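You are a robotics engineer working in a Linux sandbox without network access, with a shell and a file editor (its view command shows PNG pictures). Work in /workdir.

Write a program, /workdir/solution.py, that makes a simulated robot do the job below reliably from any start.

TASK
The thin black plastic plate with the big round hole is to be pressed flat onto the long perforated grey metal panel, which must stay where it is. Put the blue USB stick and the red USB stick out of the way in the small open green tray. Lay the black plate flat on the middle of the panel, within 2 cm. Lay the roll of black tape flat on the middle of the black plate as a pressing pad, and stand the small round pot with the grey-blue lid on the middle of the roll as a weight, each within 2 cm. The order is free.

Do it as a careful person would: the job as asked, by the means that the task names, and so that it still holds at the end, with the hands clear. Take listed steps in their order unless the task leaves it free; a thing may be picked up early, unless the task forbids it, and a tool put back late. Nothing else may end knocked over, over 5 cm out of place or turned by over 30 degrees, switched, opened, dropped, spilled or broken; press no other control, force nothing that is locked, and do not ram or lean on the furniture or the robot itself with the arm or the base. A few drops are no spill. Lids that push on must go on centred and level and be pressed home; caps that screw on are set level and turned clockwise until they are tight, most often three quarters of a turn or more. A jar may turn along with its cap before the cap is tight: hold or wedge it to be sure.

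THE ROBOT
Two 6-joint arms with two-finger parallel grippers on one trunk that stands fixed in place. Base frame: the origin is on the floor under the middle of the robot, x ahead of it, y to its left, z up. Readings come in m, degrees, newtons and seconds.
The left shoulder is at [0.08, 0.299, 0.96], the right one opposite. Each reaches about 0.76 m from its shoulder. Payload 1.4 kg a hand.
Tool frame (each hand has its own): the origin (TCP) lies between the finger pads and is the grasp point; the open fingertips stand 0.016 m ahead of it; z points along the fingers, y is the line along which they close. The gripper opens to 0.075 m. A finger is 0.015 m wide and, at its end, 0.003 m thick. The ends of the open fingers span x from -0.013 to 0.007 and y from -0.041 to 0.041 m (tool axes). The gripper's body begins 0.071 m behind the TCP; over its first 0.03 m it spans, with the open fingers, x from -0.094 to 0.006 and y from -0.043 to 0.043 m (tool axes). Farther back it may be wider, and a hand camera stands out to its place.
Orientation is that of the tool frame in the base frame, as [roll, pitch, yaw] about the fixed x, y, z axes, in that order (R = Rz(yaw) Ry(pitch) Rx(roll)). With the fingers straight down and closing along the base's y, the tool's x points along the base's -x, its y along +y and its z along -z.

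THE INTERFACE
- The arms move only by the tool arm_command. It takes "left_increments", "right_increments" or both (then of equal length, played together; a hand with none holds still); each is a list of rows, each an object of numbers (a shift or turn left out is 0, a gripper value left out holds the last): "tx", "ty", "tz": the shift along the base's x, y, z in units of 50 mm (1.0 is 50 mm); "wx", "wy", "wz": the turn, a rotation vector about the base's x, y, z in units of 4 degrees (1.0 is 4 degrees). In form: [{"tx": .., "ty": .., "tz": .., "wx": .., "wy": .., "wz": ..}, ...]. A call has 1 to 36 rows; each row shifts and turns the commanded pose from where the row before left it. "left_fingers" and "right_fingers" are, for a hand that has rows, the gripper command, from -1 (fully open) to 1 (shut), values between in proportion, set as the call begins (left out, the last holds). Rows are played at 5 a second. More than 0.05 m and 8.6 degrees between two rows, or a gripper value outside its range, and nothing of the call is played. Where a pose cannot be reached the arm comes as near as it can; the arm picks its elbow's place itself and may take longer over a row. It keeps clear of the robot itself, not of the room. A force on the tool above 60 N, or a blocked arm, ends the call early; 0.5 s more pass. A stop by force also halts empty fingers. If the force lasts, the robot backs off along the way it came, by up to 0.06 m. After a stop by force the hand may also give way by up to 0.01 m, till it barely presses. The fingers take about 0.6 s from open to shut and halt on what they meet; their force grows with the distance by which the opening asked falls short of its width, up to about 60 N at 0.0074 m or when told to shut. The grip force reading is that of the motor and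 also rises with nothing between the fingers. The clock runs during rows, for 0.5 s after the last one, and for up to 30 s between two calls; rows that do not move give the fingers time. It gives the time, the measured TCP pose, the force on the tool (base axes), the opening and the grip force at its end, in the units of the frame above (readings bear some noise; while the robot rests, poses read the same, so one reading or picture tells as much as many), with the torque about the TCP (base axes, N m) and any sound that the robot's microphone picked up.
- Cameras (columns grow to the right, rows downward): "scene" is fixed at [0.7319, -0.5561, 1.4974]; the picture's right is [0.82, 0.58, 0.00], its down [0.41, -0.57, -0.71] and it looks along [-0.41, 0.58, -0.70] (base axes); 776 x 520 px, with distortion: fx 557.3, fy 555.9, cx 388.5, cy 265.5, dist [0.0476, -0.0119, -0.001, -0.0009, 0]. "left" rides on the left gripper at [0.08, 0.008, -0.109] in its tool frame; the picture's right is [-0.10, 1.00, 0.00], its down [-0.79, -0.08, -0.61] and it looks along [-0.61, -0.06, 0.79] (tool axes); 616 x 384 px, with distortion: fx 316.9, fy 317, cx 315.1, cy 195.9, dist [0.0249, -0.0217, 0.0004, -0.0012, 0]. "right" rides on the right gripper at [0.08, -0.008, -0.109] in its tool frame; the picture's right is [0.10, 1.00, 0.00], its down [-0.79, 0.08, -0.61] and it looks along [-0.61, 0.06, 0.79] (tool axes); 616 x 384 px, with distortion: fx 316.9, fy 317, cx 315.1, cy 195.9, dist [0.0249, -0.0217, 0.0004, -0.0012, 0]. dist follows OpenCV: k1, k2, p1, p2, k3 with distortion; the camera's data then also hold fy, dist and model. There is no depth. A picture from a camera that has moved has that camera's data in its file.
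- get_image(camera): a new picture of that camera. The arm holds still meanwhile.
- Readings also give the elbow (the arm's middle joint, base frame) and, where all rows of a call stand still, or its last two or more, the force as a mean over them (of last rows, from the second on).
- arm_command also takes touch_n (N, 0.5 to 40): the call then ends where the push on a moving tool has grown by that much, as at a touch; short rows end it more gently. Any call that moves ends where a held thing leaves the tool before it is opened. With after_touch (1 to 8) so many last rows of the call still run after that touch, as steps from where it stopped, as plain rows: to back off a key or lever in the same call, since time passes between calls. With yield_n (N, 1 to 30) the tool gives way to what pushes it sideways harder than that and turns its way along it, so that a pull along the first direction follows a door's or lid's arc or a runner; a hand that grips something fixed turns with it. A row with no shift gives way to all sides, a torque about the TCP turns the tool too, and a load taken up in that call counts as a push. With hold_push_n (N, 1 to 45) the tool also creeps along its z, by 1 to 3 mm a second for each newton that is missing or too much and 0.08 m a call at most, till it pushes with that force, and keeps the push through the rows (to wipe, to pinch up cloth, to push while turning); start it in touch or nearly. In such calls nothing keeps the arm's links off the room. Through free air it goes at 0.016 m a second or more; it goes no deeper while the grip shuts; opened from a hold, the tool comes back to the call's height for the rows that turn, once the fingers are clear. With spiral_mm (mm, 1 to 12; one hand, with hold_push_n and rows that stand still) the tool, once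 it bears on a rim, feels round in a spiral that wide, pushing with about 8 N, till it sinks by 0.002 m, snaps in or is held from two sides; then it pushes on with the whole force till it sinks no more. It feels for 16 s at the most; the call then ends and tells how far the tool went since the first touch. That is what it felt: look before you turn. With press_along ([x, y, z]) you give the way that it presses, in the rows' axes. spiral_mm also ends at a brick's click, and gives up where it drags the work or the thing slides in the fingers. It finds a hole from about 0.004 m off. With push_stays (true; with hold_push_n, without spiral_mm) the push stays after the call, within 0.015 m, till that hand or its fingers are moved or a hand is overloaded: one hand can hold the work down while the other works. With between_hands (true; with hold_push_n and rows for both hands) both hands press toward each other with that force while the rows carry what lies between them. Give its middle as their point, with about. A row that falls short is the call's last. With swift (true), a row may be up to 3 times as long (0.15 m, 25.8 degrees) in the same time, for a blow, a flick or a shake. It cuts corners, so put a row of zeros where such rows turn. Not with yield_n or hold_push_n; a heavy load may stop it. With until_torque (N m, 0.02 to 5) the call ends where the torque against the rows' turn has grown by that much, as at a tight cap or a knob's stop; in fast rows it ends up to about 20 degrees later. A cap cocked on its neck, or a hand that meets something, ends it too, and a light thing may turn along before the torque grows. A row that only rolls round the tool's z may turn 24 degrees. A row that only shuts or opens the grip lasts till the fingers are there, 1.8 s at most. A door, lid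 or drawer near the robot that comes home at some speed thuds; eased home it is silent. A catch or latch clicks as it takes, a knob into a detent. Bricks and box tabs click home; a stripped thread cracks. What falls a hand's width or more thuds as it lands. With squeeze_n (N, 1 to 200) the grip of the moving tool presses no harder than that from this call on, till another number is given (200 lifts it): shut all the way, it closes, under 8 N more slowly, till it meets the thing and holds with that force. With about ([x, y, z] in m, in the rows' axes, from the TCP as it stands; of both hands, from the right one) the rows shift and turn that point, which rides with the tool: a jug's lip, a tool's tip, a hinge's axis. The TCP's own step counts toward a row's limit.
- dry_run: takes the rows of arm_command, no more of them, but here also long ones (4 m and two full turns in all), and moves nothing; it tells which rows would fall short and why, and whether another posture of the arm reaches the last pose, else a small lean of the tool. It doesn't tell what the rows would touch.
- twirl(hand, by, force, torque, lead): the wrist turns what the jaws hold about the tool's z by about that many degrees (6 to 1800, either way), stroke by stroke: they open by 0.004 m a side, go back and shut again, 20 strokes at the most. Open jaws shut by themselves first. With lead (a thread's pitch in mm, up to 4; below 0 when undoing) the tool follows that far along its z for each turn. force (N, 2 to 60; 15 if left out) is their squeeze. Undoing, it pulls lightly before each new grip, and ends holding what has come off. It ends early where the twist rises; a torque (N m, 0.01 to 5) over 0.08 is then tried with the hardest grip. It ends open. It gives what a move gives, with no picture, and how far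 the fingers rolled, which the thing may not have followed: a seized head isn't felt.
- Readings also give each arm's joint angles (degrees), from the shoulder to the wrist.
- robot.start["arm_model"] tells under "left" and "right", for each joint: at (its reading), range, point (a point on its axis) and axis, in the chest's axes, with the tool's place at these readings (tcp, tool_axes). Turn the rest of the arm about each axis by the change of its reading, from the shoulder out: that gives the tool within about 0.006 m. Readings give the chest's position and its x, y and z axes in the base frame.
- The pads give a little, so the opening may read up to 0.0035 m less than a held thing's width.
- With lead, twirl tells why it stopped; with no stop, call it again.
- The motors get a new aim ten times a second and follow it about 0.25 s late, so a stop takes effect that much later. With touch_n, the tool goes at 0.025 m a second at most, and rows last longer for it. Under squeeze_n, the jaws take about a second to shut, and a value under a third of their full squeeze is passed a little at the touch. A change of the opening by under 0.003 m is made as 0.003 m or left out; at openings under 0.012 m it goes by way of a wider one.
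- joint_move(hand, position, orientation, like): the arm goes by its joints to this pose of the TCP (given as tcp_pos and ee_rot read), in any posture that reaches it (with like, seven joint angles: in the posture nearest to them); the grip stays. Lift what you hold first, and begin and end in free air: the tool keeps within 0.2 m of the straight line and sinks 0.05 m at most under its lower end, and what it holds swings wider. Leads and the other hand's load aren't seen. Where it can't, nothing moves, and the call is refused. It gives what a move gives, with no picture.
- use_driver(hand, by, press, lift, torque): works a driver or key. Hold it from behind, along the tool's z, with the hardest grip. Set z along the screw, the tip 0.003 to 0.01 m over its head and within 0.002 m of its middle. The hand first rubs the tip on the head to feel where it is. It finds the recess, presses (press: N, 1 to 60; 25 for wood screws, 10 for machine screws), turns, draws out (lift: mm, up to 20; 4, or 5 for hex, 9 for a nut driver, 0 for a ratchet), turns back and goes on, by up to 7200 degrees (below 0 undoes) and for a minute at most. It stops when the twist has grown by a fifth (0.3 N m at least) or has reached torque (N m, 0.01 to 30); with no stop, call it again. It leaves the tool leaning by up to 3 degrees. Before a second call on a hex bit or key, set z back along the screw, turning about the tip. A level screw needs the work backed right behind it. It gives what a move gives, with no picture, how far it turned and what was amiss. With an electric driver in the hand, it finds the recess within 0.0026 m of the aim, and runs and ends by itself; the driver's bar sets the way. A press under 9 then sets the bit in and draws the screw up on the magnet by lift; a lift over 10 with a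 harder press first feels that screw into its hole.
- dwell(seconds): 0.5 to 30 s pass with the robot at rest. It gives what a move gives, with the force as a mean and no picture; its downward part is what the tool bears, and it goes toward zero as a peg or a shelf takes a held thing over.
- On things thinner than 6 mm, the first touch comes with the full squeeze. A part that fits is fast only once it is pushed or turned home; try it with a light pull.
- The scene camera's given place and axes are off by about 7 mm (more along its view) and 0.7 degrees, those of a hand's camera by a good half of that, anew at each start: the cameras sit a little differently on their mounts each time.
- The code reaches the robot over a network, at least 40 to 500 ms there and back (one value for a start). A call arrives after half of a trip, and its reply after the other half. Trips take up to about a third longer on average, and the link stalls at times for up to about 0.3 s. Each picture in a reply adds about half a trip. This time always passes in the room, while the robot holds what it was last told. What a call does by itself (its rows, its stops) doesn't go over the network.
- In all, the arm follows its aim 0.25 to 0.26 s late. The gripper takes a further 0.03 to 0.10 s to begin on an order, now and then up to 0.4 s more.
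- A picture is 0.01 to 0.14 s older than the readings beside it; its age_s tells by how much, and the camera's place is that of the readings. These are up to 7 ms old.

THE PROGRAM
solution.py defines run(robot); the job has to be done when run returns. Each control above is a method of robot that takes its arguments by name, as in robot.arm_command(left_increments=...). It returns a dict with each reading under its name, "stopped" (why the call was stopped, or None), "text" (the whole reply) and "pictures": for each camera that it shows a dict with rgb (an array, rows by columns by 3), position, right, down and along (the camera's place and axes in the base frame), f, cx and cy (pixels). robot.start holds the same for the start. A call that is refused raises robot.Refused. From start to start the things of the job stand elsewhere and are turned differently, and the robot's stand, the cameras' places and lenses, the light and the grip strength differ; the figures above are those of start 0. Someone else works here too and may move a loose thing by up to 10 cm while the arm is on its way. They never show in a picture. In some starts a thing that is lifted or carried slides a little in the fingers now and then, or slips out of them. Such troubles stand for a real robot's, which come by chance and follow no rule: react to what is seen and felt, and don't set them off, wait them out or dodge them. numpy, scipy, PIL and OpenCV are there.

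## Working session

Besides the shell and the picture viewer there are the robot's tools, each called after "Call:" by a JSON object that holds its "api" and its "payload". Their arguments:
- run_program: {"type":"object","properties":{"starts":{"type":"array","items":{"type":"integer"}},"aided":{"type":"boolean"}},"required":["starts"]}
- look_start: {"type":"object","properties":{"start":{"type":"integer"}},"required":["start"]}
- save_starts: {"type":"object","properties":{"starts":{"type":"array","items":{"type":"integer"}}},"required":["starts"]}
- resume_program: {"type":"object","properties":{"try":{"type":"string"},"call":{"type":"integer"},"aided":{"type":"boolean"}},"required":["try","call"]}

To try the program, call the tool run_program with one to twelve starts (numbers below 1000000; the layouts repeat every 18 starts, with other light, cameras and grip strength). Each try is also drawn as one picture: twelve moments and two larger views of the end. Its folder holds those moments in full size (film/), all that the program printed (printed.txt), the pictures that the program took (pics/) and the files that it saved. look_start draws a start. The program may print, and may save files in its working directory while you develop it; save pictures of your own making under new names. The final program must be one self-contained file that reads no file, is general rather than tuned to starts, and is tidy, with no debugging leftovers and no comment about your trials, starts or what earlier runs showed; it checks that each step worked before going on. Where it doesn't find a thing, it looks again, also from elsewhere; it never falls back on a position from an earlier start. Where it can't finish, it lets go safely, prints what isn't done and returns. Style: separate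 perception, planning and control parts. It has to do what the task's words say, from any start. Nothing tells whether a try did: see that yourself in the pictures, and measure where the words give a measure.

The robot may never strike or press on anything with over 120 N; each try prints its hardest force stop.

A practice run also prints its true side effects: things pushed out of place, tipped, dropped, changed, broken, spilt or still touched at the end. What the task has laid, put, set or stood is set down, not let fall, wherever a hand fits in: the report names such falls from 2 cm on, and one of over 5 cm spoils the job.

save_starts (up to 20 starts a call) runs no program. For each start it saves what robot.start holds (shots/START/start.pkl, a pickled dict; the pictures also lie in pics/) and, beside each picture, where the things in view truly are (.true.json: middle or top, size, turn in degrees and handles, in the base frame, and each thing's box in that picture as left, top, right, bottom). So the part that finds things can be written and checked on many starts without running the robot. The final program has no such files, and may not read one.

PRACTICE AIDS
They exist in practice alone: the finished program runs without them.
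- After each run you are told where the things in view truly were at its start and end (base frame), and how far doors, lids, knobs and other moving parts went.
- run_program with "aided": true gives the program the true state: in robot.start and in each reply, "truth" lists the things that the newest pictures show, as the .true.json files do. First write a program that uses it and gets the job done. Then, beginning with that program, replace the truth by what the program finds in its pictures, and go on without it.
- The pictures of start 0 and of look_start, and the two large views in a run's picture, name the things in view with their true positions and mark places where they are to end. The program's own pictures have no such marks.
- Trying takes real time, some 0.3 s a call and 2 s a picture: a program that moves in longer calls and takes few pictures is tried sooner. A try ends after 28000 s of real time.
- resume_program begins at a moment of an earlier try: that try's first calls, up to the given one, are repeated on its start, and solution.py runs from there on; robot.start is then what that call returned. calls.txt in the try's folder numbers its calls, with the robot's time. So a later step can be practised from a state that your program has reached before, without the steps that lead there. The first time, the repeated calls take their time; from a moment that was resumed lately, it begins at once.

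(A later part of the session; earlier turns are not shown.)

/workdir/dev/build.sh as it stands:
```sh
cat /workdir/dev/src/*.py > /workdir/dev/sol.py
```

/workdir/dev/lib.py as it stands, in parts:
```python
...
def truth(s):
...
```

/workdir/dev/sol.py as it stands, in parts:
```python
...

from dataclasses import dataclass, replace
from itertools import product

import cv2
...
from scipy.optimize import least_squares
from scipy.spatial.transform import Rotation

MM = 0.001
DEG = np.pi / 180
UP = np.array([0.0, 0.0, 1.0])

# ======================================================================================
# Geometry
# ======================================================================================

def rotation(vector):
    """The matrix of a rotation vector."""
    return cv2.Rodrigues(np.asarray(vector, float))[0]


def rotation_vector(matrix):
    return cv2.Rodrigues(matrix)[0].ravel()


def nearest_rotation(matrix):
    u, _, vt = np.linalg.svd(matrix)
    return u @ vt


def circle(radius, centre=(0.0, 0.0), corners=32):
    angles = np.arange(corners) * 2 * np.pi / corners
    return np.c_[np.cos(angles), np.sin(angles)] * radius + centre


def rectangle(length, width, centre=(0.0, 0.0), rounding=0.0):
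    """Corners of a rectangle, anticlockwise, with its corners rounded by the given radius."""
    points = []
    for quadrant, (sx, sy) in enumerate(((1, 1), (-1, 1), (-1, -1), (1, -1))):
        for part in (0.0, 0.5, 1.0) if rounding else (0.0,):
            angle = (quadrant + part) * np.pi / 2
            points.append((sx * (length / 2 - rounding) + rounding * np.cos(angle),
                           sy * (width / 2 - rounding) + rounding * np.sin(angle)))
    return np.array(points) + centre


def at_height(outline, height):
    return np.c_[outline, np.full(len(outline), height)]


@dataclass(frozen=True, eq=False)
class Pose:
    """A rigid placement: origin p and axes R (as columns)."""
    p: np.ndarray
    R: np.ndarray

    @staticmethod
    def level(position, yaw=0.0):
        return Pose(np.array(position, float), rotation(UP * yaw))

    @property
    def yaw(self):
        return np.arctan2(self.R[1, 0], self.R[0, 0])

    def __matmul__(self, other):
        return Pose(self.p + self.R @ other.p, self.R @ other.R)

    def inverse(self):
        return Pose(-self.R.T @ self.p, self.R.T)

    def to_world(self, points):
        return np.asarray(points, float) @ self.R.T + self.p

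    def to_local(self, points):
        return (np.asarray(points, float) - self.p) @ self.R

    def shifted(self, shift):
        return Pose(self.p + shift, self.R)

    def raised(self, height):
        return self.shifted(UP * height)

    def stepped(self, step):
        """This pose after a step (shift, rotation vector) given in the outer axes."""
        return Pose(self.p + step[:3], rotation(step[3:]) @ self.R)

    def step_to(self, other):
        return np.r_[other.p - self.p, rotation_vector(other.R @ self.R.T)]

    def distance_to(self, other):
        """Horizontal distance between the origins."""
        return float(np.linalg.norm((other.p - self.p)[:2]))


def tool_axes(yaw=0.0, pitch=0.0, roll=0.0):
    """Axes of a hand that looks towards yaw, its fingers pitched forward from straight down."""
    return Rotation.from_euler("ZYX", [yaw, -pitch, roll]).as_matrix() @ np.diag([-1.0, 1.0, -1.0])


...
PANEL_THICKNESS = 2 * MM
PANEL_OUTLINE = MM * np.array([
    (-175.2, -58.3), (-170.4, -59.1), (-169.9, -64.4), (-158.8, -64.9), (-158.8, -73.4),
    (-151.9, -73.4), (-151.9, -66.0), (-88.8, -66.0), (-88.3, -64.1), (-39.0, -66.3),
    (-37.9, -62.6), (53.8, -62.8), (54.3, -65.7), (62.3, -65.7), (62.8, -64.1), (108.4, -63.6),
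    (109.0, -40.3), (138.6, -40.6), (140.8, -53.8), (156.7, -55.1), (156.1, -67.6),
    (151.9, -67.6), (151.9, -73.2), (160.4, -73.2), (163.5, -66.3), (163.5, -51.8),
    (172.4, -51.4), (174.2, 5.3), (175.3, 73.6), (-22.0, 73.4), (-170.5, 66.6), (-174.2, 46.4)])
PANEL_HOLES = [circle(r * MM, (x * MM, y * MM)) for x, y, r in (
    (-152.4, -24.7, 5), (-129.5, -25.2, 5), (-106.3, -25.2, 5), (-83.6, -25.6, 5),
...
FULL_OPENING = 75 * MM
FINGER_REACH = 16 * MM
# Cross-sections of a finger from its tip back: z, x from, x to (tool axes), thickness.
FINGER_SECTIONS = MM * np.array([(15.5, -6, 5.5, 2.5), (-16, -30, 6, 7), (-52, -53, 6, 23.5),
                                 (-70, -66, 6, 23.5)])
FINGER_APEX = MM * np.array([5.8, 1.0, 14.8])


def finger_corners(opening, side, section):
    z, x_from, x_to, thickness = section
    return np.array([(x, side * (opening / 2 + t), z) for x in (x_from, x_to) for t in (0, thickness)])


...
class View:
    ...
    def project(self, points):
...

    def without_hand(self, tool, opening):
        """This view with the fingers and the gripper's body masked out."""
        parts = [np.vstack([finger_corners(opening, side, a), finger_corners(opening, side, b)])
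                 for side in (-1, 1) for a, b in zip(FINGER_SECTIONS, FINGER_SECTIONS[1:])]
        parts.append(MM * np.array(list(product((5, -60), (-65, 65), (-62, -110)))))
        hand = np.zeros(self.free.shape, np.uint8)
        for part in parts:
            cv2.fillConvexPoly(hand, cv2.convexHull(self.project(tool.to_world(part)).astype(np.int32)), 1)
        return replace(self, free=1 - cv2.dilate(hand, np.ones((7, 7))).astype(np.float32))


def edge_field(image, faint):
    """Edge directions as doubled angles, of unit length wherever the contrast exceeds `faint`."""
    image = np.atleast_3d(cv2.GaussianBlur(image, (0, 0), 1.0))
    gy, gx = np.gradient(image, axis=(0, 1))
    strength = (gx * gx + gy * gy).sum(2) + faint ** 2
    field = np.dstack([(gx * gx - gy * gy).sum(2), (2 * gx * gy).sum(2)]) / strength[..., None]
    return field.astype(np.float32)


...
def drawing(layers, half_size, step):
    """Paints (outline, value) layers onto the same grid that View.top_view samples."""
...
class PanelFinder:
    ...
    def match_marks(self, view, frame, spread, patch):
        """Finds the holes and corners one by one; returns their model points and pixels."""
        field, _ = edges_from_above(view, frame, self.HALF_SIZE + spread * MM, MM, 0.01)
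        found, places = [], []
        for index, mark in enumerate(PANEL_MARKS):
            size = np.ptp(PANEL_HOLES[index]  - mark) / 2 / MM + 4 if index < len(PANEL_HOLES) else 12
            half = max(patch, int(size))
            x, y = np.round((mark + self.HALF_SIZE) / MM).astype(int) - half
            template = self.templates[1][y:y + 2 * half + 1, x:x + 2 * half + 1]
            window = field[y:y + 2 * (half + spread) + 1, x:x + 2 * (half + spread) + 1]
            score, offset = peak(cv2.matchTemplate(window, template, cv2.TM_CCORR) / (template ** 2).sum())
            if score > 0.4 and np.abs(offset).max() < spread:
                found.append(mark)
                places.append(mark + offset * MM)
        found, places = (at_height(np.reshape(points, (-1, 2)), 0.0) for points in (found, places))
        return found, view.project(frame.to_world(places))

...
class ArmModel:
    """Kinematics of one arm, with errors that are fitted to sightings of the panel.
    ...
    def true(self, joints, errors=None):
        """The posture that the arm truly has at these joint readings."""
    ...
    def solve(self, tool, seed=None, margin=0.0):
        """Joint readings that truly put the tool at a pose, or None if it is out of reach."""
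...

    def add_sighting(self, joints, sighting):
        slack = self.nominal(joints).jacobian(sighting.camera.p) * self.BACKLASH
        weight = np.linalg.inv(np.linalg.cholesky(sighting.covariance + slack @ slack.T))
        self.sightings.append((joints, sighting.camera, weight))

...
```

View /tmp/a.png

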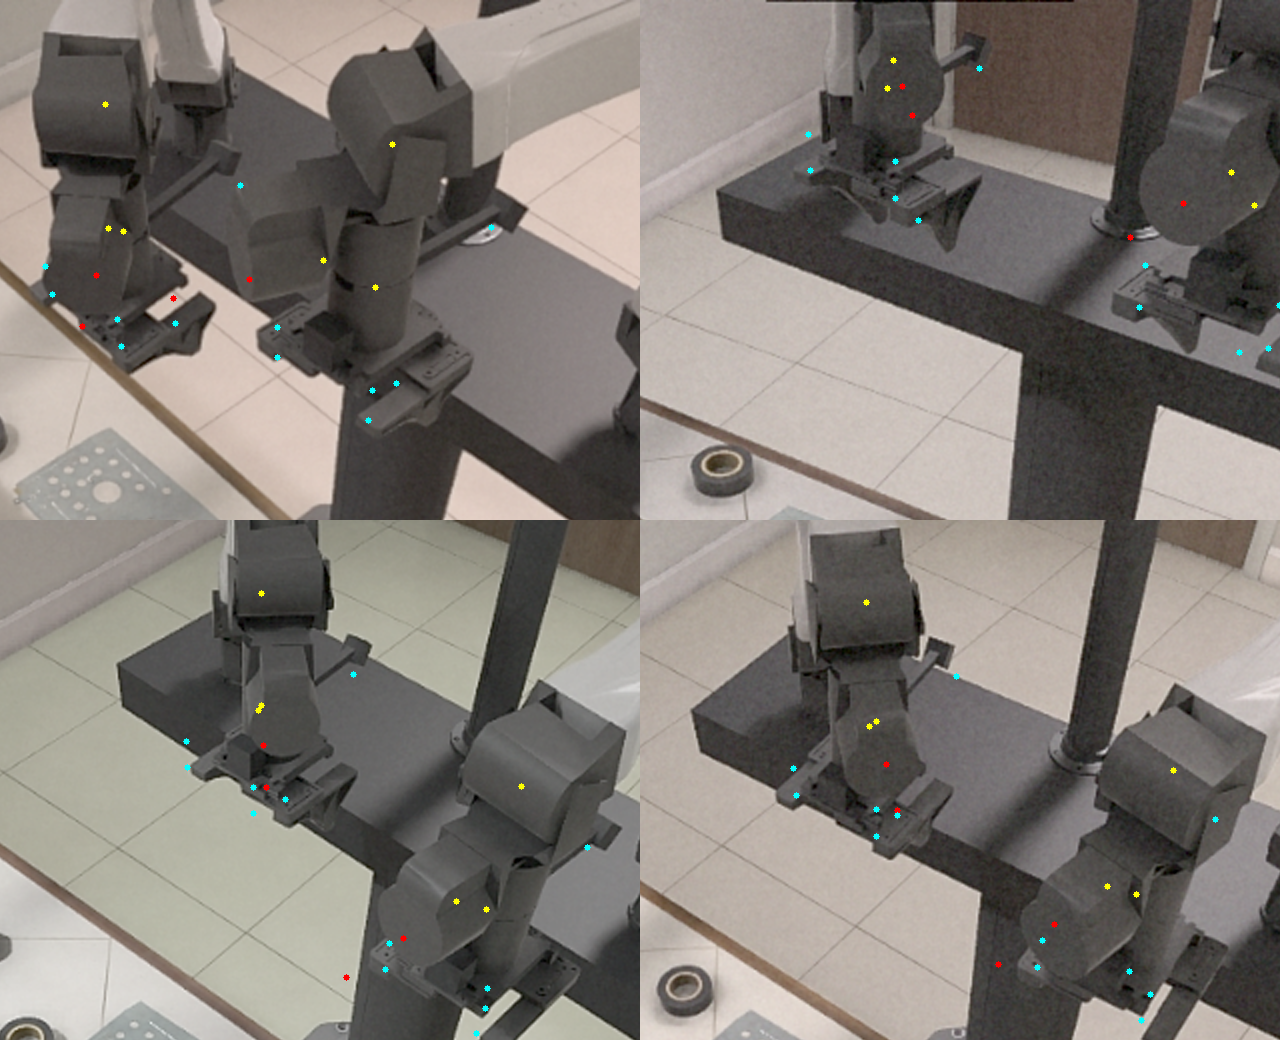

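```bash
cd /workdir/dev && python3 - <<'E'
s=open('src/10_head.py').read()
s=s.replace("from dataclasses import dataclass, replace\n","from dataclasses import dataclass, replace\nfrom functools import cached_property, lru_cache\n")
s=s.replace('''def at_height(outline, height):''','''def hull(points):
    """The convex outline, anticlockwise, of points seen from above."""
    points = np.asarray(points)[:, :2]
    return points[ConvexHull(points).vertices]


def at_height(outline, height):''')
s=s.replace("from scipy.spatial.transform","from scipy.spatial import ConvexHull\nfrom scipy.spatial.transform")
s=s.replace('''def tool_axes(''','''def turn_between(first, second, period=2 * np.pi):
    """The size of the smallest turn between two yaws that repeat with the given period."""
    return abs((first - second + period / 2) % period - period / 2) if period else 0.0


def tool_axes(''')
open('src/10_head.py','w').write(s)

s=open('src/20_models.py').read()
s=s.replace('''PANEL_HOLES = [circle''','''PANEL_MIDDLE = MM * np.array([-4.5, -3.0, 0.0])
PANEL_HOLES = [circle''')
s=s.replace('''FINGER_REACH = 16 * MM\n''','')
s=s.replace('''FINGER_APEX = MM * np.array([5.8, 1.0, 14.8])
''','''FINGER_APEX = MM * np.array([5.8, 1.0, 14.8])
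PAD_END = MM * np.array([0.0, 0.0, 12.0])
GRIPPER_BODY = MM * np.array(list(product((-94, 6), (-45, 45), (-71, -101))))
CAMERA_BODY = MM * np.array(list(product((65, 95), (-25, 0, 25), (-100, -130))))
WRIST = MM * np.array([-44.0, 0.0, -166.0])
WRIST_LINK, WRIST_MOTOR_REACH, WRIST_MOTOR_RADIUS = 74 * MM, 95 * MM, 33 * MM
''')
s+='''

@lru_cache(maxsize=None)
def hand_points(opening):
    """Points on the fingers, the gripper's body and the camera, in the tool frame."""
    sections = [a + (b - a) * part for a, b in zip(FINGER_SECTIONS[:2], FINGER_SECTIONS[1:])
                for part in np.arange(8) / 8]
    fingers = [finger_corners(opening, side, section) for side in (-1, 1) for section in sections]
    return np.vstack(fingers + [GRIPPER_BODY, CAMERA_BODY])
'''
open('src/20_models.py','w').write(s)

open('src/25_kinds.py','w').write('''

@dataclass(frozen=True, eq=False)
class Prism:
    """An upright solid over a convex, anticlockwise outline."""
    outline: np.ndarray
    bottom: float
    top: float

    @cached_property
    def corners(self):
        return np.vstack([at_height(self.outline, self.bottom), at_height(self.outline, self.top)])

    @cached_property
    def sides(self):
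        normals = (np.roll(self.outline, -1, axis=0) - self.outline) @ [[0, -1], [1, 0]]
        normals /= np.linalg.norm(normals, axis=1, keepdims=True)
        return normals.T, (normals * self.outline).sum(1)

    def outside(self, points):
        """How far points lie outside the outline, seen from above; negative inside it."""
        normals, offsets = self.sides
        return (points[..., :2] @ normals - offsets).max(-1)


@dataclass(frozen=True, eq=False)
class Kind:
    """The shape and look of a loose thing. Its frame lies in its underside, x along its length.

    `markings` are lines on its top face; with `core`, its colour shows between the last two only.
    A thing with a `wall` is hollow. `symmetry` is the turn after which it looks the same, 0 if round.
    """
    name: str
    colour: str
    body: Prism
    extra: Prism = None
    markings: tuple = ()
    hole: np.ndarray = None
    core: bool = False
    wall: float = 0.0
    symmetry: float = 2 * np.pi

    @property
    def height(self):
        return self.body.top

    @property
    def deck(self):
        """The height at which other things rest on it."""
        return self.wall or self.height

    @cached_property
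    def corners(self):
        return np.vstack([part.corners for part in (self.body, self.extra) if part])

    @cached_property
    def footprint(self):
        return Prism(hull(self.corners), 0.0, self.height)

    @cached_property
    def radius(self):
        return np.linalg.norm(self.corners[:, :2], axis=1).max()

    def gaps(self, points):
        """How far points, given in its frame, keep clear of it."""
        sideways = self.footprint.outside(points)
        if self.wall:
            sideways = np.maximum(sideways, -sideways - self.wall)
        return np.maximum(sideways, points[..., 2] - self.height)


PANEL_SHAPE = Prism(hull(PANEL_OUTLINE), -PANEL_THICKNESS, 0.0)
STICK_BODY = Prism(MM * rectangle(44.5, 17.5, (-6.8, 0), 2.5), 1.2 * MM, 8.2 * MM)
STICK_PLUG = Prism(MM * rectangle(14, 12, (22, 0)), 2.3 * MM, 6.7 * MM)

RED_STICK = Kind("red USB stick", "red", STICK_BODY, STICK_PLUG)
BLUE_STICK = Kind("blue USB stick", "blue", STICK_BODY, STICK_PLUG)
TRAY = Kind("green tray", "green", Prism(MM * rectangle(100, 70, rounding=8), 0, 30 * MM),
            markings=(MM * rectangle(98, 68, rounding=7),), wall=2 * MM, symmetry=np.pi)
PLATE = Kind("black plate", "black", Prism(MM * rectangle(135, 82, rounding=6), 0, 4 * MM),
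             hole=MM * circle(17, (30.3, 2.3)))
TAPE = Kind("tape roll", "pale line", Prism(MM * circle(31), 0, 19 * MM),
            markings=(MM * circle(31), MM * circle(20.7), MM * circle(17.5)), core=True, symmetry=0.0)
POT = Kind("pot", "slate", Prism(MM * circle(22.5), 22 * MM, 31 * MM), Prism(MM * circle(21.5), 0, 22 * MM),
           symmetry=0.0)
STICKS = (RED_STICK, BLUE_STICK)
STACK = (PLATE, TAPE, POT)
''')

s=open('src/30_view.py').read()
old=s[s.index('    def without_hand'):s.index('def edge_field')]
new='''    def without(self, solids):
        """This view with some convex solids, each given by its corners, masked out."""
        hidden = np.zeros(self.free.shape, np.uint8)
        for corners in solids:
            if self.pose.to_local(corners)[:, 2].min() > 5 * MM:
                cv2.fillConvexPoly(hidden, cv2.convexHull(self.project(corners).astype(np.int32)), 1)
        return replace(self, free=self.free * (1 - cv2.dilate(hidden, np.ones((7, 7)))))

    def without_hand(self, tool, opening):
        """This view with the fingers and the gripper's body masked out."""
        parts = [np.vstack([finger_corners(opening, side, a), finger_corners(opening, side, b)])
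                 for side in (-1, 1) for a, b in zip(FINGER_SECTIONS, FINGER_SECTIONS[1:])]
        parts.append(MM * np.array(list(product((5, -60), (-65, 65), (-62, -110)))))
        return self.without([tool.to_world(part) for part in parts])


'''
s=s.replace(old,new).replace("PANEL_HOLES[index]  - mark","PANEL_HOLES[index]")
open('src/30_view.py','w').write(s)

s=open('src/50_calib.py').read()
s=s.replace('''    def add_sighting(''','''    def wrist(self, tool):
        """For a tool pose: the wrist's distance from the shoulder, its roll, and its motor's far end."""
        base = self.points[0] + self.errors[12:15]
        centre = tool.to_world(WRIST)
        outward = (centre - base) * [1, 1, 0]
        outward /= np.linalg.norm(outward)
        across = np.array([-outward[1], outward[0], 0.0])
        link = tool.R[:, 2] - across * (across @ tool.R[:, 2])
        link /= np.linalg.norm(link)
        axis = UP * (link @ outward) - outward * link[2]
        shoulder = base + outward * np.linalg.norm((self.points[1] - self.points[0])[:2])
        shoulder[2] += self.points[1, 2] - self.points[0, 2]
        motor = centre + WRIST_MOTOR_REACH * axis + WRIST_MOTOR_RADIUS * np.array([link, across, -across])
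        roll = np.arccos(np.clip(-axis @ tool.R[:, 0], -1, 1))
        return np.linalg.norm(centre - WRIST_LINK * link - shoulder), roll, motor

    def add_sighting(''')
open('src/50_calib.py','w').write(s)

open('src/60_plan.py','w').write('''

# ======================================================================================
# Planning
# ======================================================================================

HOVER = 80 * MM
CARRY_GAP = 13 * MM


def excess(value, start, scale):
    """A cost that is nil up to `start` and reaches 1 one `scale` beyond it."""
    return np.maximum((value - start) / scale, 0.0) ** 2


class Bench:
    """What is known of the work top, and what follows from that for the job."""
    TOLERANCE = 10 * MM
    PANEL_ENDS = MM * np.array([(-120, 10, 0), (120, 10, 0)])

    def __init__(self, panel):
        self.panel = panel
        self.table = panel.p[2] - PANEL_THICKNESS
        self.poses = {}
        self.origins = {}

    def record(self, kind, pose):
        self.poses[kind] = pose
        self.origins.setdefault(kind, pose)

    @staticmethod
    def carriers(kind):
        """The loose things on which a thing may rest; it belongs on the last of them."""
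        if kind in STICKS:
            return (PLATE, TRAY)
        return STACK[:STACK.index(kind)] if kind in STACK else ()

    def outside(self, kind, points):
        return kind.footprint.outside(self.poses[kind].to_local(points))

    def support(self, kind, place):
        """The height at which a thing would rest at this place."""
        heights = [self.panel.p[2] if PANEL_SHAPE.outside(self.panel.to_local(place)) < 0 else self.table]
        heights += [self.poses[carrier].p[2] + carrier.deck for carrier in self.carriers(kind)
                    if carrier in self.poses and self.outside(carrier, place) < 0]
        return max(heights)

    def seat(self, kind):
        """The middle of the surface on which a thing belongs."""
        if kind is PLATE:
            return self.panel @ Pose.level(PANEL_MIDDLE)
        base = self.carriers(kind)[-1]
        return self.poses[base].raised(base.deck)

    def base_ready(self, kind):
        if kind is PLATE:
            return True
        return TRAY in self.poses if kind in STICKS else self.is_placed(self.carriers(kind)[-1])

    def is_placed(self, kind):
        if kind not in self.poses or not self.base_ready(kind):
            return False
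        if kind in STICKS:
            return self.outside(TRAY, self.poses[kind].to_world(kind.body.corners)).max() < 2 * MM
        return self.poses[kind].distance_to(self.seat(kind)) < self.TOLERANCE

    def riders(self, kind, pose):
        """The later things of the stack that overlap a thing at this pose."""
        return [other for other in STACK if kind in self.carriers(other) and other in self.poses
                and kind.footprint.outside(pose.to_local(self.poses[other].p)) < other.radius - 3 * MM]

    def unplaced(self):
        return [kind for kind in STICKS + STACK if not self.is_placed(kind)]

    def next_to_move(self):
        """The first thing that is not in its place, or the topmost thing that is in its way."""
        kind = self.unplaced()[0]
        in_the_way = self.riders(kind, self.poses[kind]) + self.riders(kind, self.seat(kind))
        return max(in_the_way, key=STACK.index, default=kind)

    def gap(self, points, ignored):
        """How far points keep clear of all loose things but one."""
        return min((kind.gaps(pose.to_local(points)).min() for kind, pose in self.poses.items()
                    if kind is not ignored), default=1.0)

    def goals(self, kind):
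        """Poses, each with a cost, at which to set a thing down: its place, or aside if that isn't ready."""
        yaws = np.arange(36) * 10 * DEG
        if not self.base_ready(kind):
            places = [self.origins[kind].p, *self.panel.to_world(self.PANEL_ENDS)]
            aside = [Pose.level(place, yaw) for place in places for yaw in yaws]
            return [(excess(-self.gap(pose.to_world(kind.corners), kind), -20 * MM, 5 * MM), pose) for pose in aside]
        if kind in STICKS:
            return [goal for yaw in yaws for goal in self.tray_goals(kind, yaw)]
        seat = self.seat(kind)
        return [(excess(turn_between(yaw, 0.0, np.pi), 0.0, 10 * DEG) if kind is PLATE else 0.0,
                 seat @ Pose.level([0, 0, 0], yaw)) for yaw in yaws]

    def tray_goals(self, stick, yaw):
        """The roomiest place in each half of the tray for a stick at this yaw; room is left for the other."""
        other, = (kind for kind in STICKS if kind is not stick)
        seat, axes = self.seat(stick), rotation(UP * yaw)
        places = MM * at_height(np.array(list(product(range(-33, 34, 3), range(-21, 22, 3)))), 0.0)
        corners = places[:, None] + at_height(stick.footprint.outline, 0.0) @ axes.T
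        to_wall = (-TRAY.footprint.outside(corners) - TRAY.wall).min(1)
        if self.is_placed(other):
            beside = stick.footprint.outside(self.poses[other].to_local(seat.to_world(corners))).min(1)
        else:
            beside = stick.footprint.outside((-corners - places[:, None]) @ axes).min(1)
        sideways = places @ axes[:, 1]
        apart = np.abs(sideways - (seat.to_local(self.poses[other].p) @ axes[:, 1] if self.is_placed(other) else -sideways))
        beside = np.minimum(beside, apart - 17 * MM)
        costs = excess(-to_wall, -10 * MM, 4 * MM) + excess(-beside, -12 * MM, 8 * MM) + excess(np.linalg.norm(places, axis=1), 0.0, 0.1)
        best = [np.where(side * sideways > 0, costs, np.inf).argmin() for side in (-1, 1)]
        return [(costs[index], seat @ Pose(places[index], axes)) for index in best]

    def carry_height(self, kind, start, goal):
        """The height at which a thing's underside clears what lies near its way."""
        way = np.linspace(start.p, goal.p, 20)
        tops = [pose.p[2] + other.height for other, pose in self.poses.items()
                if other is not kind and self.outside(other, way).min() < kind.radius + 30 * MM]
        return max([self.panel.p[2] + PLATE.height, start.p[2], goal.p[2]] + tops) + CARRY_GAP


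@dataclass(frozen=True, eq=False)
class Hold:
    """A way to take a thing: the point between the pads and the hand's yaws, in the thing's frame.

    `slack` is by how much the fingers are wider than the thing as they come down; the hand may
    lean by `easy_pitch` at a cost of 1, and by `repitch` more or less when it sets the thing down.
    """
    point: tuple
    yaws: tuple
    width: float
    slack: float
    tip_height: float
    squeeze: float
    easy_pitch: float
    repitch: float = 0.0
    cost: float = 0.0

    def tool(self, yaw, pitch):
        """The tool's pose in the thing's frame."""
        axes = tool_axes(yaw, pitch)
        position = np.r_[self.point, 0.0] - axes @ PAD_END
        position[2] = self.tip_height - (hand_points(self.width) @ axes[2]).min()
        return Pose(position, axes)


ANY_YAW = tuple(np.arange(36) * 10 * DEG)
STICK_HOLDS = (Hold((-5 * MM, 0), (0, np.pi), 17.5 * MM, 16 * MM, 1.5 * MM, 20, 40 * DEG, repitch=10 * DEG),)
HOLDS = {
    RED_STICK: STICK_HOLDS,
    BLUE_STICK: STICK_HOLDS,
    PLATE: (Hold((57.4 * MM, 2.3 * MM), (np.pi / 2, -np.pi / 2), 20.5 * MM, 18 * MM, 0.0, 18, 15 * DEG),
            Hold((30.3 * MM, 30.2 * MM), (0, np.pi), 22 * MM, 18 * MM, 0.0, 18, 15 * DEG, cost=6),
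            Hold((30.3 * MM, -27.8 * MM), (0, np.pi), 26.5 * MM, 18 * MM, 0.0, 18, 15 * DEG, cost=6)),
    TAPE: (Hold((0, 0), ANY_YAW, 62 * MM, 13 * MM, 3 * MM, 20, 60 * DEG),),
    POT: (Hold((0, 0), ANY_YAW, 45 * MM, 24 * MM, 4 * MM, 20, 60 * DEG),),
}
RELEASE_SLACK = 10 * MM


@dataclass(frozen=True, eq=False)
class Grasp:
    """A hold with the hand's yaw and pitch chosen."""
    kind: Kind
    hold: Hold
    yaw: float
    pitch: float

    @cached_property
    def tool(self):
        return self.hold.tool(self.yaw, self.pitch)


def joint_path(model, joints, targets, stride):
    """Joint vectors along straight lines through the targets, or None if one is out of reach."""
    path, start = [], model.true(joints).tool
    for target in targets:
        step = start.step_to(target)
        count = int(np.ceil(max(np.linalg.norm(step[:3]) / stride, np.linalg.norm(step[3:]) / (5 * DEG), 1)))
        for k in range(1, count + 1):
            joints = model.solve(start.stepped(step * k / count), joints, 0.5 * DEG)
            if joints is None:
                return None
            path.append(joints)
        start = target
    return path


def swing_path(model, joints, goal):
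    """Joint vectors straight from one posture to another, for where the tool can't keep to a line."""
    count = int(np.ceil(np.abs(goal - joints).sum() / (5 * DEG)))
    return list(np.linspace(joints, goal, count + 1)[1:])


class Planner:
    """Chooses for one arm how to take a thing, how to set it down, and from where to look.

    Only the space between the robot and the things of the job is taken to be free of tall clutter,
    so the hand should stick out beyond it as little as it can.
    """
    GRID, GRID_HALF = 5 * MM, 1.2
    CLUTTER_HEIGHT = 0.26
    MAX_STRETCH = 0.515
    JOINT_MARGIN = 2 * DEG
    MAX_COST = 100.0

    def __init__(self, bench, model):
        self.bench, self.model = bench, model
        shapes = [bench.panel.to_world(PANEL_SHAPE.corners)]
        shapes += [pose.to_world(kind.corners) for kind, pose in bench.poses.items()]
        lanes = [(hull(np.vstack([shape, shape * [0, 1, 1], shape * [0, 0, 1]])), 1) for shape in shapes]
        beyond = (drawing(lanes, self.GRID_HALF, self.GRID) < 0.5).astype(np.uint8)
        self.overhang = cv2.distanceTransform(beyond, cv2.DIST_L2, 5) * self.GRID

    def cost(self, tool, opening, ignored=None):
        """How unwelcome a pose of the hand is: for reach, for clutter, and for things nearby."""
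        stretch, roll, motor = self.model.wrist(tool)
        if stretch > self.MAX_STRETCH or roll > self.model.limits[5, 1]:
            return np.inf
        points = np.vstack([tool.to_world(hand_points(opening)), motor])
        low = points[points[:, 2] < self.bench.table + self.CLUTTER_HEIGHT]
        columns, rows = np.round((low[:, :2] + self.GRID_HALF) / self.GRID).astype(int).T
        return (excess(stretch, 0.45, 25 * MM) + excess(roll, 30 * DEG, 80 * DEG)
                + excess(self.overhang[rows, columns].max(initial=0.0), 10 * MM, 30 * MM)
                + excess(-self.bench.gap(points, ignored), -10 * MM, 4 * MM))

    def reachable(self, tools):
        joints = None
        for tool in tools:
            joints = self.model.solve(tool, joints, self.JOINT_MARGIN)
            if joints is None:
                return False
        return True

    def releases(self, grasp, goals):
        """The ways to set a held thing down that are within reach: (cost, goal, tool), best first."""
        hold, options = grasp.hold, []
        for change in {-hold.repitch, 0.0, hold.repitch}:
            if 0 <= grasp.pitch + change <= 35 * DEG:
                tool = hold.tool(grasp.yaw, grasp.pitch + change)
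                options += [(cost + 2 * bool(change) + self.cost(goal @ tool, hold.width + RELEASE_SLACK, grasp.kind),
                             goal, goal @ tool) for cost, goal in goals if cost < self.MAX_COST]
        for cost, goal, tool in sorted(options, key=lambda option: option[0]):
            if cost < self.MAX_COST and self.reachable([tool, tool.raised(HOVER)]):
                yield cost, goal, tool

    def grasp(self, kind):
        """The best grasp for bringing a thing to where it has to go, and its cost; (None, inf) if none."""
        pose, goals = self.bench.poses[kind], self.bench.goals(kind)
        options = []
        for hold in HOLDS[kind]:
            for yaw, pitch in product(hold.yaws, np.arange(8) * 5 * DEG):
                grasp = Grasp(kind, hold, yaw, pitch)
                options.append((hold.cost + excess(pitch, 0.0, hold.easy_pitch)
                                + self.cost(pose @ grasp.tool, hold.width + hold.slack, kind), grasp))
        best, lowest, tried = None, np.inf, set()
        for cost, grasp in sorted(options, key=lambda option: option[0]):
            if cost >= min(lowest, self.MAX_COST):
                break
            tool = pose @ grasp.tool
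            if (grasp.hold, grasp.pitch) in tried or not self.reachable([tool, tool.raised(HOVER)]):
                continue
            tried.add((grasp.hold, grasp.pitch))
            cost += next(self.releases(grasp, goals), (np.inf,))[0]
            if cost < lowest:
                best, lowest = grasp, cost
        return best, lowest

    def viewpoints(self, point, distances):
        """Tool poses within reach, with their joints, that show a point above the fingers; best first."""
        sight = np.array([-0.36, 0.0, 0.933])
        towards = point - self.model.points[0]
        options = []
        for distance, turn, pitch, roll in product(distances, (0, -35, 35, -70, 70), (0, 12, 24), (0, -15, 15)):
            axes = tool_axes(np.arctan2(towards[1], towards[0]) + turn * DEG, pitch * DEG, roll * DEG)
            tool = Pose(point - axes @ (sight * distance + self.model.given_mount.p), axes)
            if tool.p[2] > self.bench.table + 0.11 and self.cost(tool, FULL_OPENING) < 4:
                joints = self.model.solve(tool, margin=2 * self.JOINT_MARGIN)
                if joints is not None:
                    options.append((tool, joints))
        return options

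    def varied_viewpoints(self, point, distances, count):
        """Viewpoints whose postures differ from one another as much as they can."""
        options = self.viewpoints(point, distances)
        chosen = options[:1]
        while 0 < len(chosen) < min(count, len(options)):
            chosen.append(max(options, key=lambda option: min(np.linalg.norm(option[1] - joints) for _, joints in chosen)))
        return [tool for tool, _ in chosen]
''')
E
sh build.sh
cat > tp.py <<'E'
from sol import *
import lib,time,sys
np.set_printoptions(precision=0,suppress=True,linewidth=190)
KK=dict(red=RED_STICK,blue=BLUE_STICK,tray=TRAY,plate=PLATE,tape=TAPE,pot=POT)
def bench_of(s):
    T=lib.truth(s%18); T2=lib.truth(s%18+18); dz=T['panel']['centre'][2]-T2['panel']['centre'][2]
    for k in T2: T.setdefault(k,T2[k])
    if 'tray' not in T: T['tray']=dict(centre=[0.6,0.42,0],yaw=20)
    p=T['panel']; b=Bench(Pose.level([*p['centre'][:2],p['foot_top_z'][1]],p['yaw']*DEG))
    for k,K in KK.items():
        c=np.array(T[k]['centre'],float); c[2]=b.support(K,c); b.record(K,Pose.level(c,T[k].get('yaw',0)*DEG if K.symmetry else 0))
    return b
def carton_gap(b,m,tool,op):
    _,_,motor=m.wrist(tool); P=b.panel.to_local(np.vstack([tool.to_world(hand_points(op)),motor]))
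    return 1000*np.maximum.reduce([P[:,1]+0.15,P[:,0]-0.04,P[:,2]-0.185]).min()
def heading(t): return np.arctan2(-t.R[0,1],t.R[1,1])/DEG
if __name__=='__main__':
  for s in range(int(sys.argv[1]),18,2):
    st=lib.start(s); M={h:ArmModel(st,h) for h in ('left','right')}; b=bench_of(s); out=[]
    nv=[len(Planner(b,m).viewpoints(b.panel.p,(0.36,0.3,0.24))) for m in M.values()]
    while b.unplaced():
        K=b.next_to_move(); t0=time.time(); m=M['right' if K in (TAPE,POT) else 'left']; pl=Planner(b,m); g,c=pl.grasp(K)
        if g is None: out.append(f'{K.name} FAILED'); b.poses[K]=b.goals(K)[0][1]; continue
        c2,goal,tool=next(pl.releases(g,b.goals(K))); pick=b.poses[K]@g.tool
        h=b.carry_height(K,b.poses[K],goal); ok=joint_path(m,m.solve(pick),[pick.raised(h-b.poses[K].p[2]),tool.raised(h-goal.p[2]),tool],0.025) is not None
        out.append(f"{K.name[:5]} c{c-c2:.1f}+{c2:.1f} y{heading(pick):.0f}>{heading(tool):.0f} p{g.pitch/DEG:.0f}>{np.arccos(-tool.R[2,2])/DEG:.0f} cg{min(carton_gap(b,m,pick,0.04),carton_gap(b,m,tool,0.04)):.0f}"+(f" gap{1000*b.gap(tool.to_world(hand_points(0.0275)),K):.0f}/{1000*b.gap(goal.to_world(K.corners),K):.0f}" if K in STICKS else '')+('' if ok else ' NOPATH')+f' {time.time()-t0:.0f}s')
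        b.poses[K]=goal
    print(s,nv,' | '.join(out),flush=True)
E
export OMP_NUM_THREADS=1; time (python3 tp.py 0 > /tmp/o0 2>&1 & python3 tp.py 1 >/tmp/o1 2>&1; wait); sort -n /tmp/o0 /tmp/o1
```

```text
0 [85, 39] red U c1.6+3.0 y90>17 p25>25 cg76 gap6/7 0s | blue  c9.6+8.9 y-90>37 p30>30 cg38 gap-1/6 0s | black c1.4+0.2 y0>0 p15>15 cg55 0s | tape  c0.4+3.1 y10>20 p35>35 cg104 0s | pot c1.0+2.2 y-0>20 p35>35 cg104 0s
1 [75, 73] red U c1.0+2.8 y-94>-0 p25>25 cg90 gap6/6 0s | blue  c8.9+6.4 y-94>10 p30>30 cg38 gap2/4 0s | black c1.7+0.2 y-4>-4 p15>15 cg56 0s | tape  c0.8+3.1 y-0>16 p35>35 cg64 0s | pot c1.0+2.2 y-0>16 p35>35 cg104 0s
2 [72, 54] red U c1.6+2.9 y85>40 p30>30 cg74 gap4/8 0s | blue  c8.3+11.0 y-95>30 p20>30 cg34 gap-1/6 0s | black c2.8+0.1 y-5>-5 p15>15 cg55 0s | tape  c0.8+3.1 y-0>15 p35>35 cg29 0s | pot c1.0+2.2 y-20>15 p35>35 cg103 0s
3 [67, 56] red U c1.4+4.7 y-91>18 p35>35 cg127 gap8/4 0s | blue  c8.2+6.7 y-90>8 p35>35 cg38 gap6/3 0s | black c1.0+0.2 y-1>-1 p15>15 cg56 0s | tape  c0.6+3.1 y-10>9 p35>35 cg83 0s | pot c1.0+2.2 y-0>19 p35>35 cg104 0s
4 [67, 34] red U c0.9+3.0 y-86>54 p25>25 cg90 gap6/6 0s | blue  c8.1+7.3 y-86>34 p30>30 cg38 gap1/3 0s | black c1.7+0.1 y4>4 p15>15 cg56 0s | tape  c0.5+3.1 y-0>14 p35>35 cg110 0s | pot c1.0+2.2 y-0>14 p35>35 cg109 0s
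5 [77, 45] red U c1.1+2.8 y-92>-10 p25>25 cg96 gap10/4 0s | blue  c8.5+3.9 y-91>-20 p35>35 cg38 gap6/3 0s | black c4.3+0.0 y-2>-2 p20>20 cg73 0s | tape  c0.5+3.1 y-0>18 p35>35 cg104 0s | pot c1.0+2.2 y-0>18 p35>35 cg104 0s
6 [60, 29] red U c1.4+4.3 y-86>36 p30>30 cg110 gap6/6 0s | blue  c10.8+9.7 y-86>16 p35>35 cg36 gap-1/5 0s | black c1.0+0.2 y4>4 p15>15 cg55 0s | tape  c0.7+3.2 y20>34 p35>35 cg63 0s | pot c1.0+2.5 y-0>34 p35>35 cg99 0s
7 [66, 29] red U c1.8+3.1 y-87>36 p35>35 cg128 gap8/4 0s | blue  c10.0+5.3 y-87>26 p35>35 cg37 gap6/3 0s | black c1.0+0.1 y3>3 p15>15 cg55 0s | tape  c0.8+3.1 y-0>43 p35>35 cg54 0s | pot c1.0+2.3 y-0>43 p35>35 cg96 0s
8 [66, 28] red U c1.9+6.2 y93>-6 p35>35 cg74 gap4/8 0s | blue  c11.6+13.2 y-87>-16 p35>35 cg37 gap-1/6 0s | black c1.0+0.2 y3>3 p15>15 cg55 0s | tape  c0.6+3.1 y-0>43 p35>35 cg96 0s | pot c1.0+2.3 y-0>43 p35>35 cg96 0s
9 [42, 57] red U c0.9+6.2 y-93>-8 p25>35 cg92 gap5/6 0s | blue  c13.4+9.5 y-92>12 p35>35 cg37 gap-1/5 0s | black c1.8+0.1 y-3>-3 p20>20 cg74 0s | tape  c0.6+3.1 y10>7 p30>30 cg47 0s | pot c1.0+2.2 y-0>7 p35>35 cg108 0s
10 [82, 41] red U c0.6+3.4 y-84>85 p20>20 cg91 gap10/4 0s | blue  c8.5+4.7 y-84>45 p30>30 cg37 gap6/2 0s | black c4.2+0.1 y6>6 p15>15 cg56 0s | tape  c0.5+3.1 y-10>16 p35>35 cg110 0s | pot c1.0+2.2 y-0>26 p35>35 cg104 0s
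11 [90, 34] red U c0.9+2.5 y-86>57 p25>25 cg100 gap6/6 0s | blue  c8.1+6.4 y-86>-33 p25>25 cg38 gap6/-4 0s | black c4.7+0.2 y4>4 p15>15 cg55 0s | tape  c0.8+3.1 y-0>24 p35>35 cg95 0s | pot c1.0+2.2 y-10>24 p35>35 cg104 0s
12 [67, 57] red U c1.2+4.9 y-96>-7 p35>35 cg128 gap5/6 0s | blue  c7.8+10.5 y-96>13 p35>35 cg37 gap-1/5 0s | black c1.0+0.1 y-6>-6 p15>15 cg55 0s | tape  c0.5+3.1 y-0>14 p35>35 cg104 0s | pot c1.0+2.2 y-0>14 p35>35 cg104 0s
13 [59, 59] red U c1.1+3.1 y-93>-12 p25>25 cg90 gap6/6 0s | blue  c10.8+7.1 y-93>-2 p30>30 cg38 gap1/6 0s | black c1.0+0.2 y-3>-3 p15>15 cg56 0s | tape  c0.5+3.1 y-0>7 p35>35 cg110 0s | pot c1.0+2.2 y-0>7 p35>35 cg110 0s
14 [89, 35] red U c0.9+2.6 y-88>58 p25>25 cg91 gap6/6 0s | blue  c6.1+7.8 y-88>38 p35>35 cg38 gap1/3 0s | black c5.8+0.0 y2>2 p20>20 cg73 0s | tape  c0.7+3.1 y10>22 p35>35 cg60 0s | pot c1.0+2.2 y-10>22 p35>35 cg104 0s
15 [83, 66] red U c0.8+2.8 y-87>-9 p25>25 cg94 gap6/6 0s | blue  c8.8+6.8 y-87>-19 p30>30 cg37 gap2/4 0s | black c3.3+0.1 y3>3 p15>15 cg57 0s | tape  c0.8+3.1 y-0>13 p35>35 cg36 0s | pot c1.0+2.2 y-0>13 p35>35 cg110 0s
16 [79, 54] red U c0.9+2.6 y-85>12 p30>30 cg101 gap8/4 0s | blue  c5.9+4.0 y-84>22 p35>35 cg38 gap6/3 0s | black c1.7+0.1 y5>5 p15>15 cg57 0s | tape  c0.7+3.1 y10>15 p35>35 cg47 0s | pot c1.0+2.2 y-0>15 p35>35 cg107 0s
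17 [70, 29] red U c1.4+2.6 y-88>20 p30>30 cg117 gap8/4 0s | blue  c9.6+4.6 y-88>10 p25>25 cg37 gap6/3 0s | black c1.0+0.2 y2>2 p15>15 cg55 0s | tape  c0.8+3.1 y-0>42 p35>35 cg30 0s | pot c1.0+2.3 y-0>42 p35>35 cg96 0s
real	0m9.196s
user	0m17.561s
sys	0m0.307s
```

```bash
cd /workdir/dev && python3 - <<'E'
s=open('src/60_plan.py').read()
old=s[s.index('    def tray_goals'):s.index('    def carry_height')]
new='''    def tray_goals(self, stick, yaw):
        """The roomiest place in each half of the tray for a stick at this yaw, and for the fingers on it.

        The first stick leaves as much room for the second, opposite it.
        """
        other, = (kind for kind in STICKS if kind is not stick)
        seat, axes = self.seat(stick), rotation(UP * yaw)
        places = MM * at_height(np.array(list(product(range(-33, 34, 3), range(-21, 22, 3)))), 0.0)
        edge = np.linspace(stick.footprint.outline, np.roll(stick.footprint.outline, 1, axis=0), 5).reshape(-1, 2)
        points = places[:, None] + at_height(np.vstack([edge, self.FINGERS_ON_STICK]), 0.0) @ axes.T
        to_wall = (-TRAY.footprint.outside(points) - TRAY.wall).min(1)
        if self.is_placed(other):
            to_other = self.outside(other, seat.to_world(points)).min(1)
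        else:
            to_other = other.footprint.outside((points + places[:, None]) @ axes).min(1)
        costs = excess(-to_wall, -10 * MM, 3 * MM) + excess(-to_other, -6 * MM, 3 * MM)
        costs += excess(np.linalg.norm(places, axis=1), 0.0, 0.1)
        best = [np.where(side * places @ axes[:, 1] > 0, costs, np.inf).argmin() for side in (-1, 1)]
        return [(costs[index], seat @ Pose(places[index], axes)) for index in best]

'''
s=s.replace(old,new)
s=s.replace("    PANEL_ENDS =","    FINGERS_ON_STICK = MM * rectangle(14, 32, (-5, 0))\n    PANEL_ENDS =")
s=s.replace("RELEASE_SLACK = 10 * MM","RELEASE_SLACK = 8 * MM")
open('src/60_plan.py','w').write(s)
E
sh build.sh; sed -i 's/0.0275/0.0255/' tp.py; export OMP_NUM_THREADS=1; time (python3 tp.py 0 > /tmp/o0 2>&1 & python3 tp.py 1 >/tmp/o1 2>&1; wait); sort -n /tmp/o0 /tmp/o1 | cut -d'|' -f1,2
```

```text
0 [85, 39] red U c0.5+6.7 y-90>-3 p15>25 cg87 gap6/6 0s | blue  c9.6+6.6 y-90>17 p30>30 cg38 gap2/3 0s 
1 [75, 73] red U c1.0+4.6 y-94>-0 p25>25 cg90 gap6/6 0s | blue  c9.7+5.4 y-94>10 p35>35 cg38 gap5/4 0s 
2 [72, 54] red U c1.6+5.5 y-95>-30 p25>25 cg97 gap6/6 0s | blue  c8.3+9.1 y-95>-10 p20>30 cg34 gap2/3 0s 
3 [67, 56] red U c1.4+7.0 y-91>18 p35>35 cg127 gap6/4 0s | blue  c8.2+7.7 y-90>18 p35>35 cg38 gap7/4 0s 
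4 [67, 34] red U c0.9+4.7 y-86>54 p25>25 cg90 gap6/6 0s | blue  c8.1+6.8 y-86>34 p30>30 cg38 gap2/3 0s 
5 [77, 45] red U c1.3+4.4 y-92>-10 p30>30 cg115 gap8/4 0s | blue  c8.8+3.6 y-91>30 p30>30 cg37 gap6/5 0s 
6 [60, 29] red U c1.4+6.2 y-86>46 p30>30 cg110 gap4/6 0s | blue  c10.8+7.1 y-86>26 p35>35 cg36 gap2/3 0s 
7 [66, 29] red U c1.8+5.4 y-87>36 p35>35 cg128 gap6/4 0s | blue  c10.0+5.5 y-87>-4 p35>35 cg37 gap5/5 0s 
8 [66, 28] red U c1.9+9.6 y93>-6 p35>35 cg74 gap3/5 0s | blue  c11.6+12.4 y-87>-6 p35>35 cg37 gap-0/8 0s 
9 [42, 57] red U c2.1+7.9 y-93>-28 p30>30 cg102 gap4/6 0s | blue  c13.4+8.2 y-92>-8 p35>35 cg37 gap2/3 0s 
10 [82, 41] red U c0.6+5.2 y-84>45 p20>20 cg91 gap6/6 0s | blue  c8.5+6.5 y-84>25 p30>30 cg37 gap2/3 0s 
11 [90, 34] red U c0.9+4.3 y-86>57 p25>25 cg100 gap6/6 0s | blue  c8.1+6.7 y-86>37 p30>30 cg38 gap2/3 0s 
12 [67, 57] red U c1.2+8.0 y-96>-27 p35>35 cg128 gap3/6 0s | blue  c7.8+9.3 y-96>-7 p35>35 cg37 gap2/3 0s 
13 [59, 59] red U c1.1+4.9 y-93>-12 p25>25 cg90 gap6/6 0s | blue  c10.8+6.6 y-93>8 p30>30 cg38 gap2/3 0s 
14 [89, 35] red U c0.9+4.3 y-88>58 p25>25 cg91 gap6/6 0s | blue  c6.1+7.3 y-88>38 p35>35 cg38 gap2/3 0s 
15 [83, 66] red U c0.8+4.6 y-87>-9 p25>25 cg94 gap6/6 0s | blue  c9.6+5.5 y-87>-19 p35>35 cg37 gap5/4 0s 
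16 [79, 54] red U c0.9+4.4 y-85>-18 p30>30 cg101 gap7/4 0s | blue  c5.9+5.4 y-84>12 p35>35 cg38 gap6/4 0s 
17 [70, 29] red U c1.4+4.4 y-88>50 p30>30 cg117 gap7/4 0s | blue  c9.6+5.7 y-88>20 p25>25 cg37 gap6/4 0s 
real	0m10.858s
user	0m21.221s
sys	0m0.120s
```

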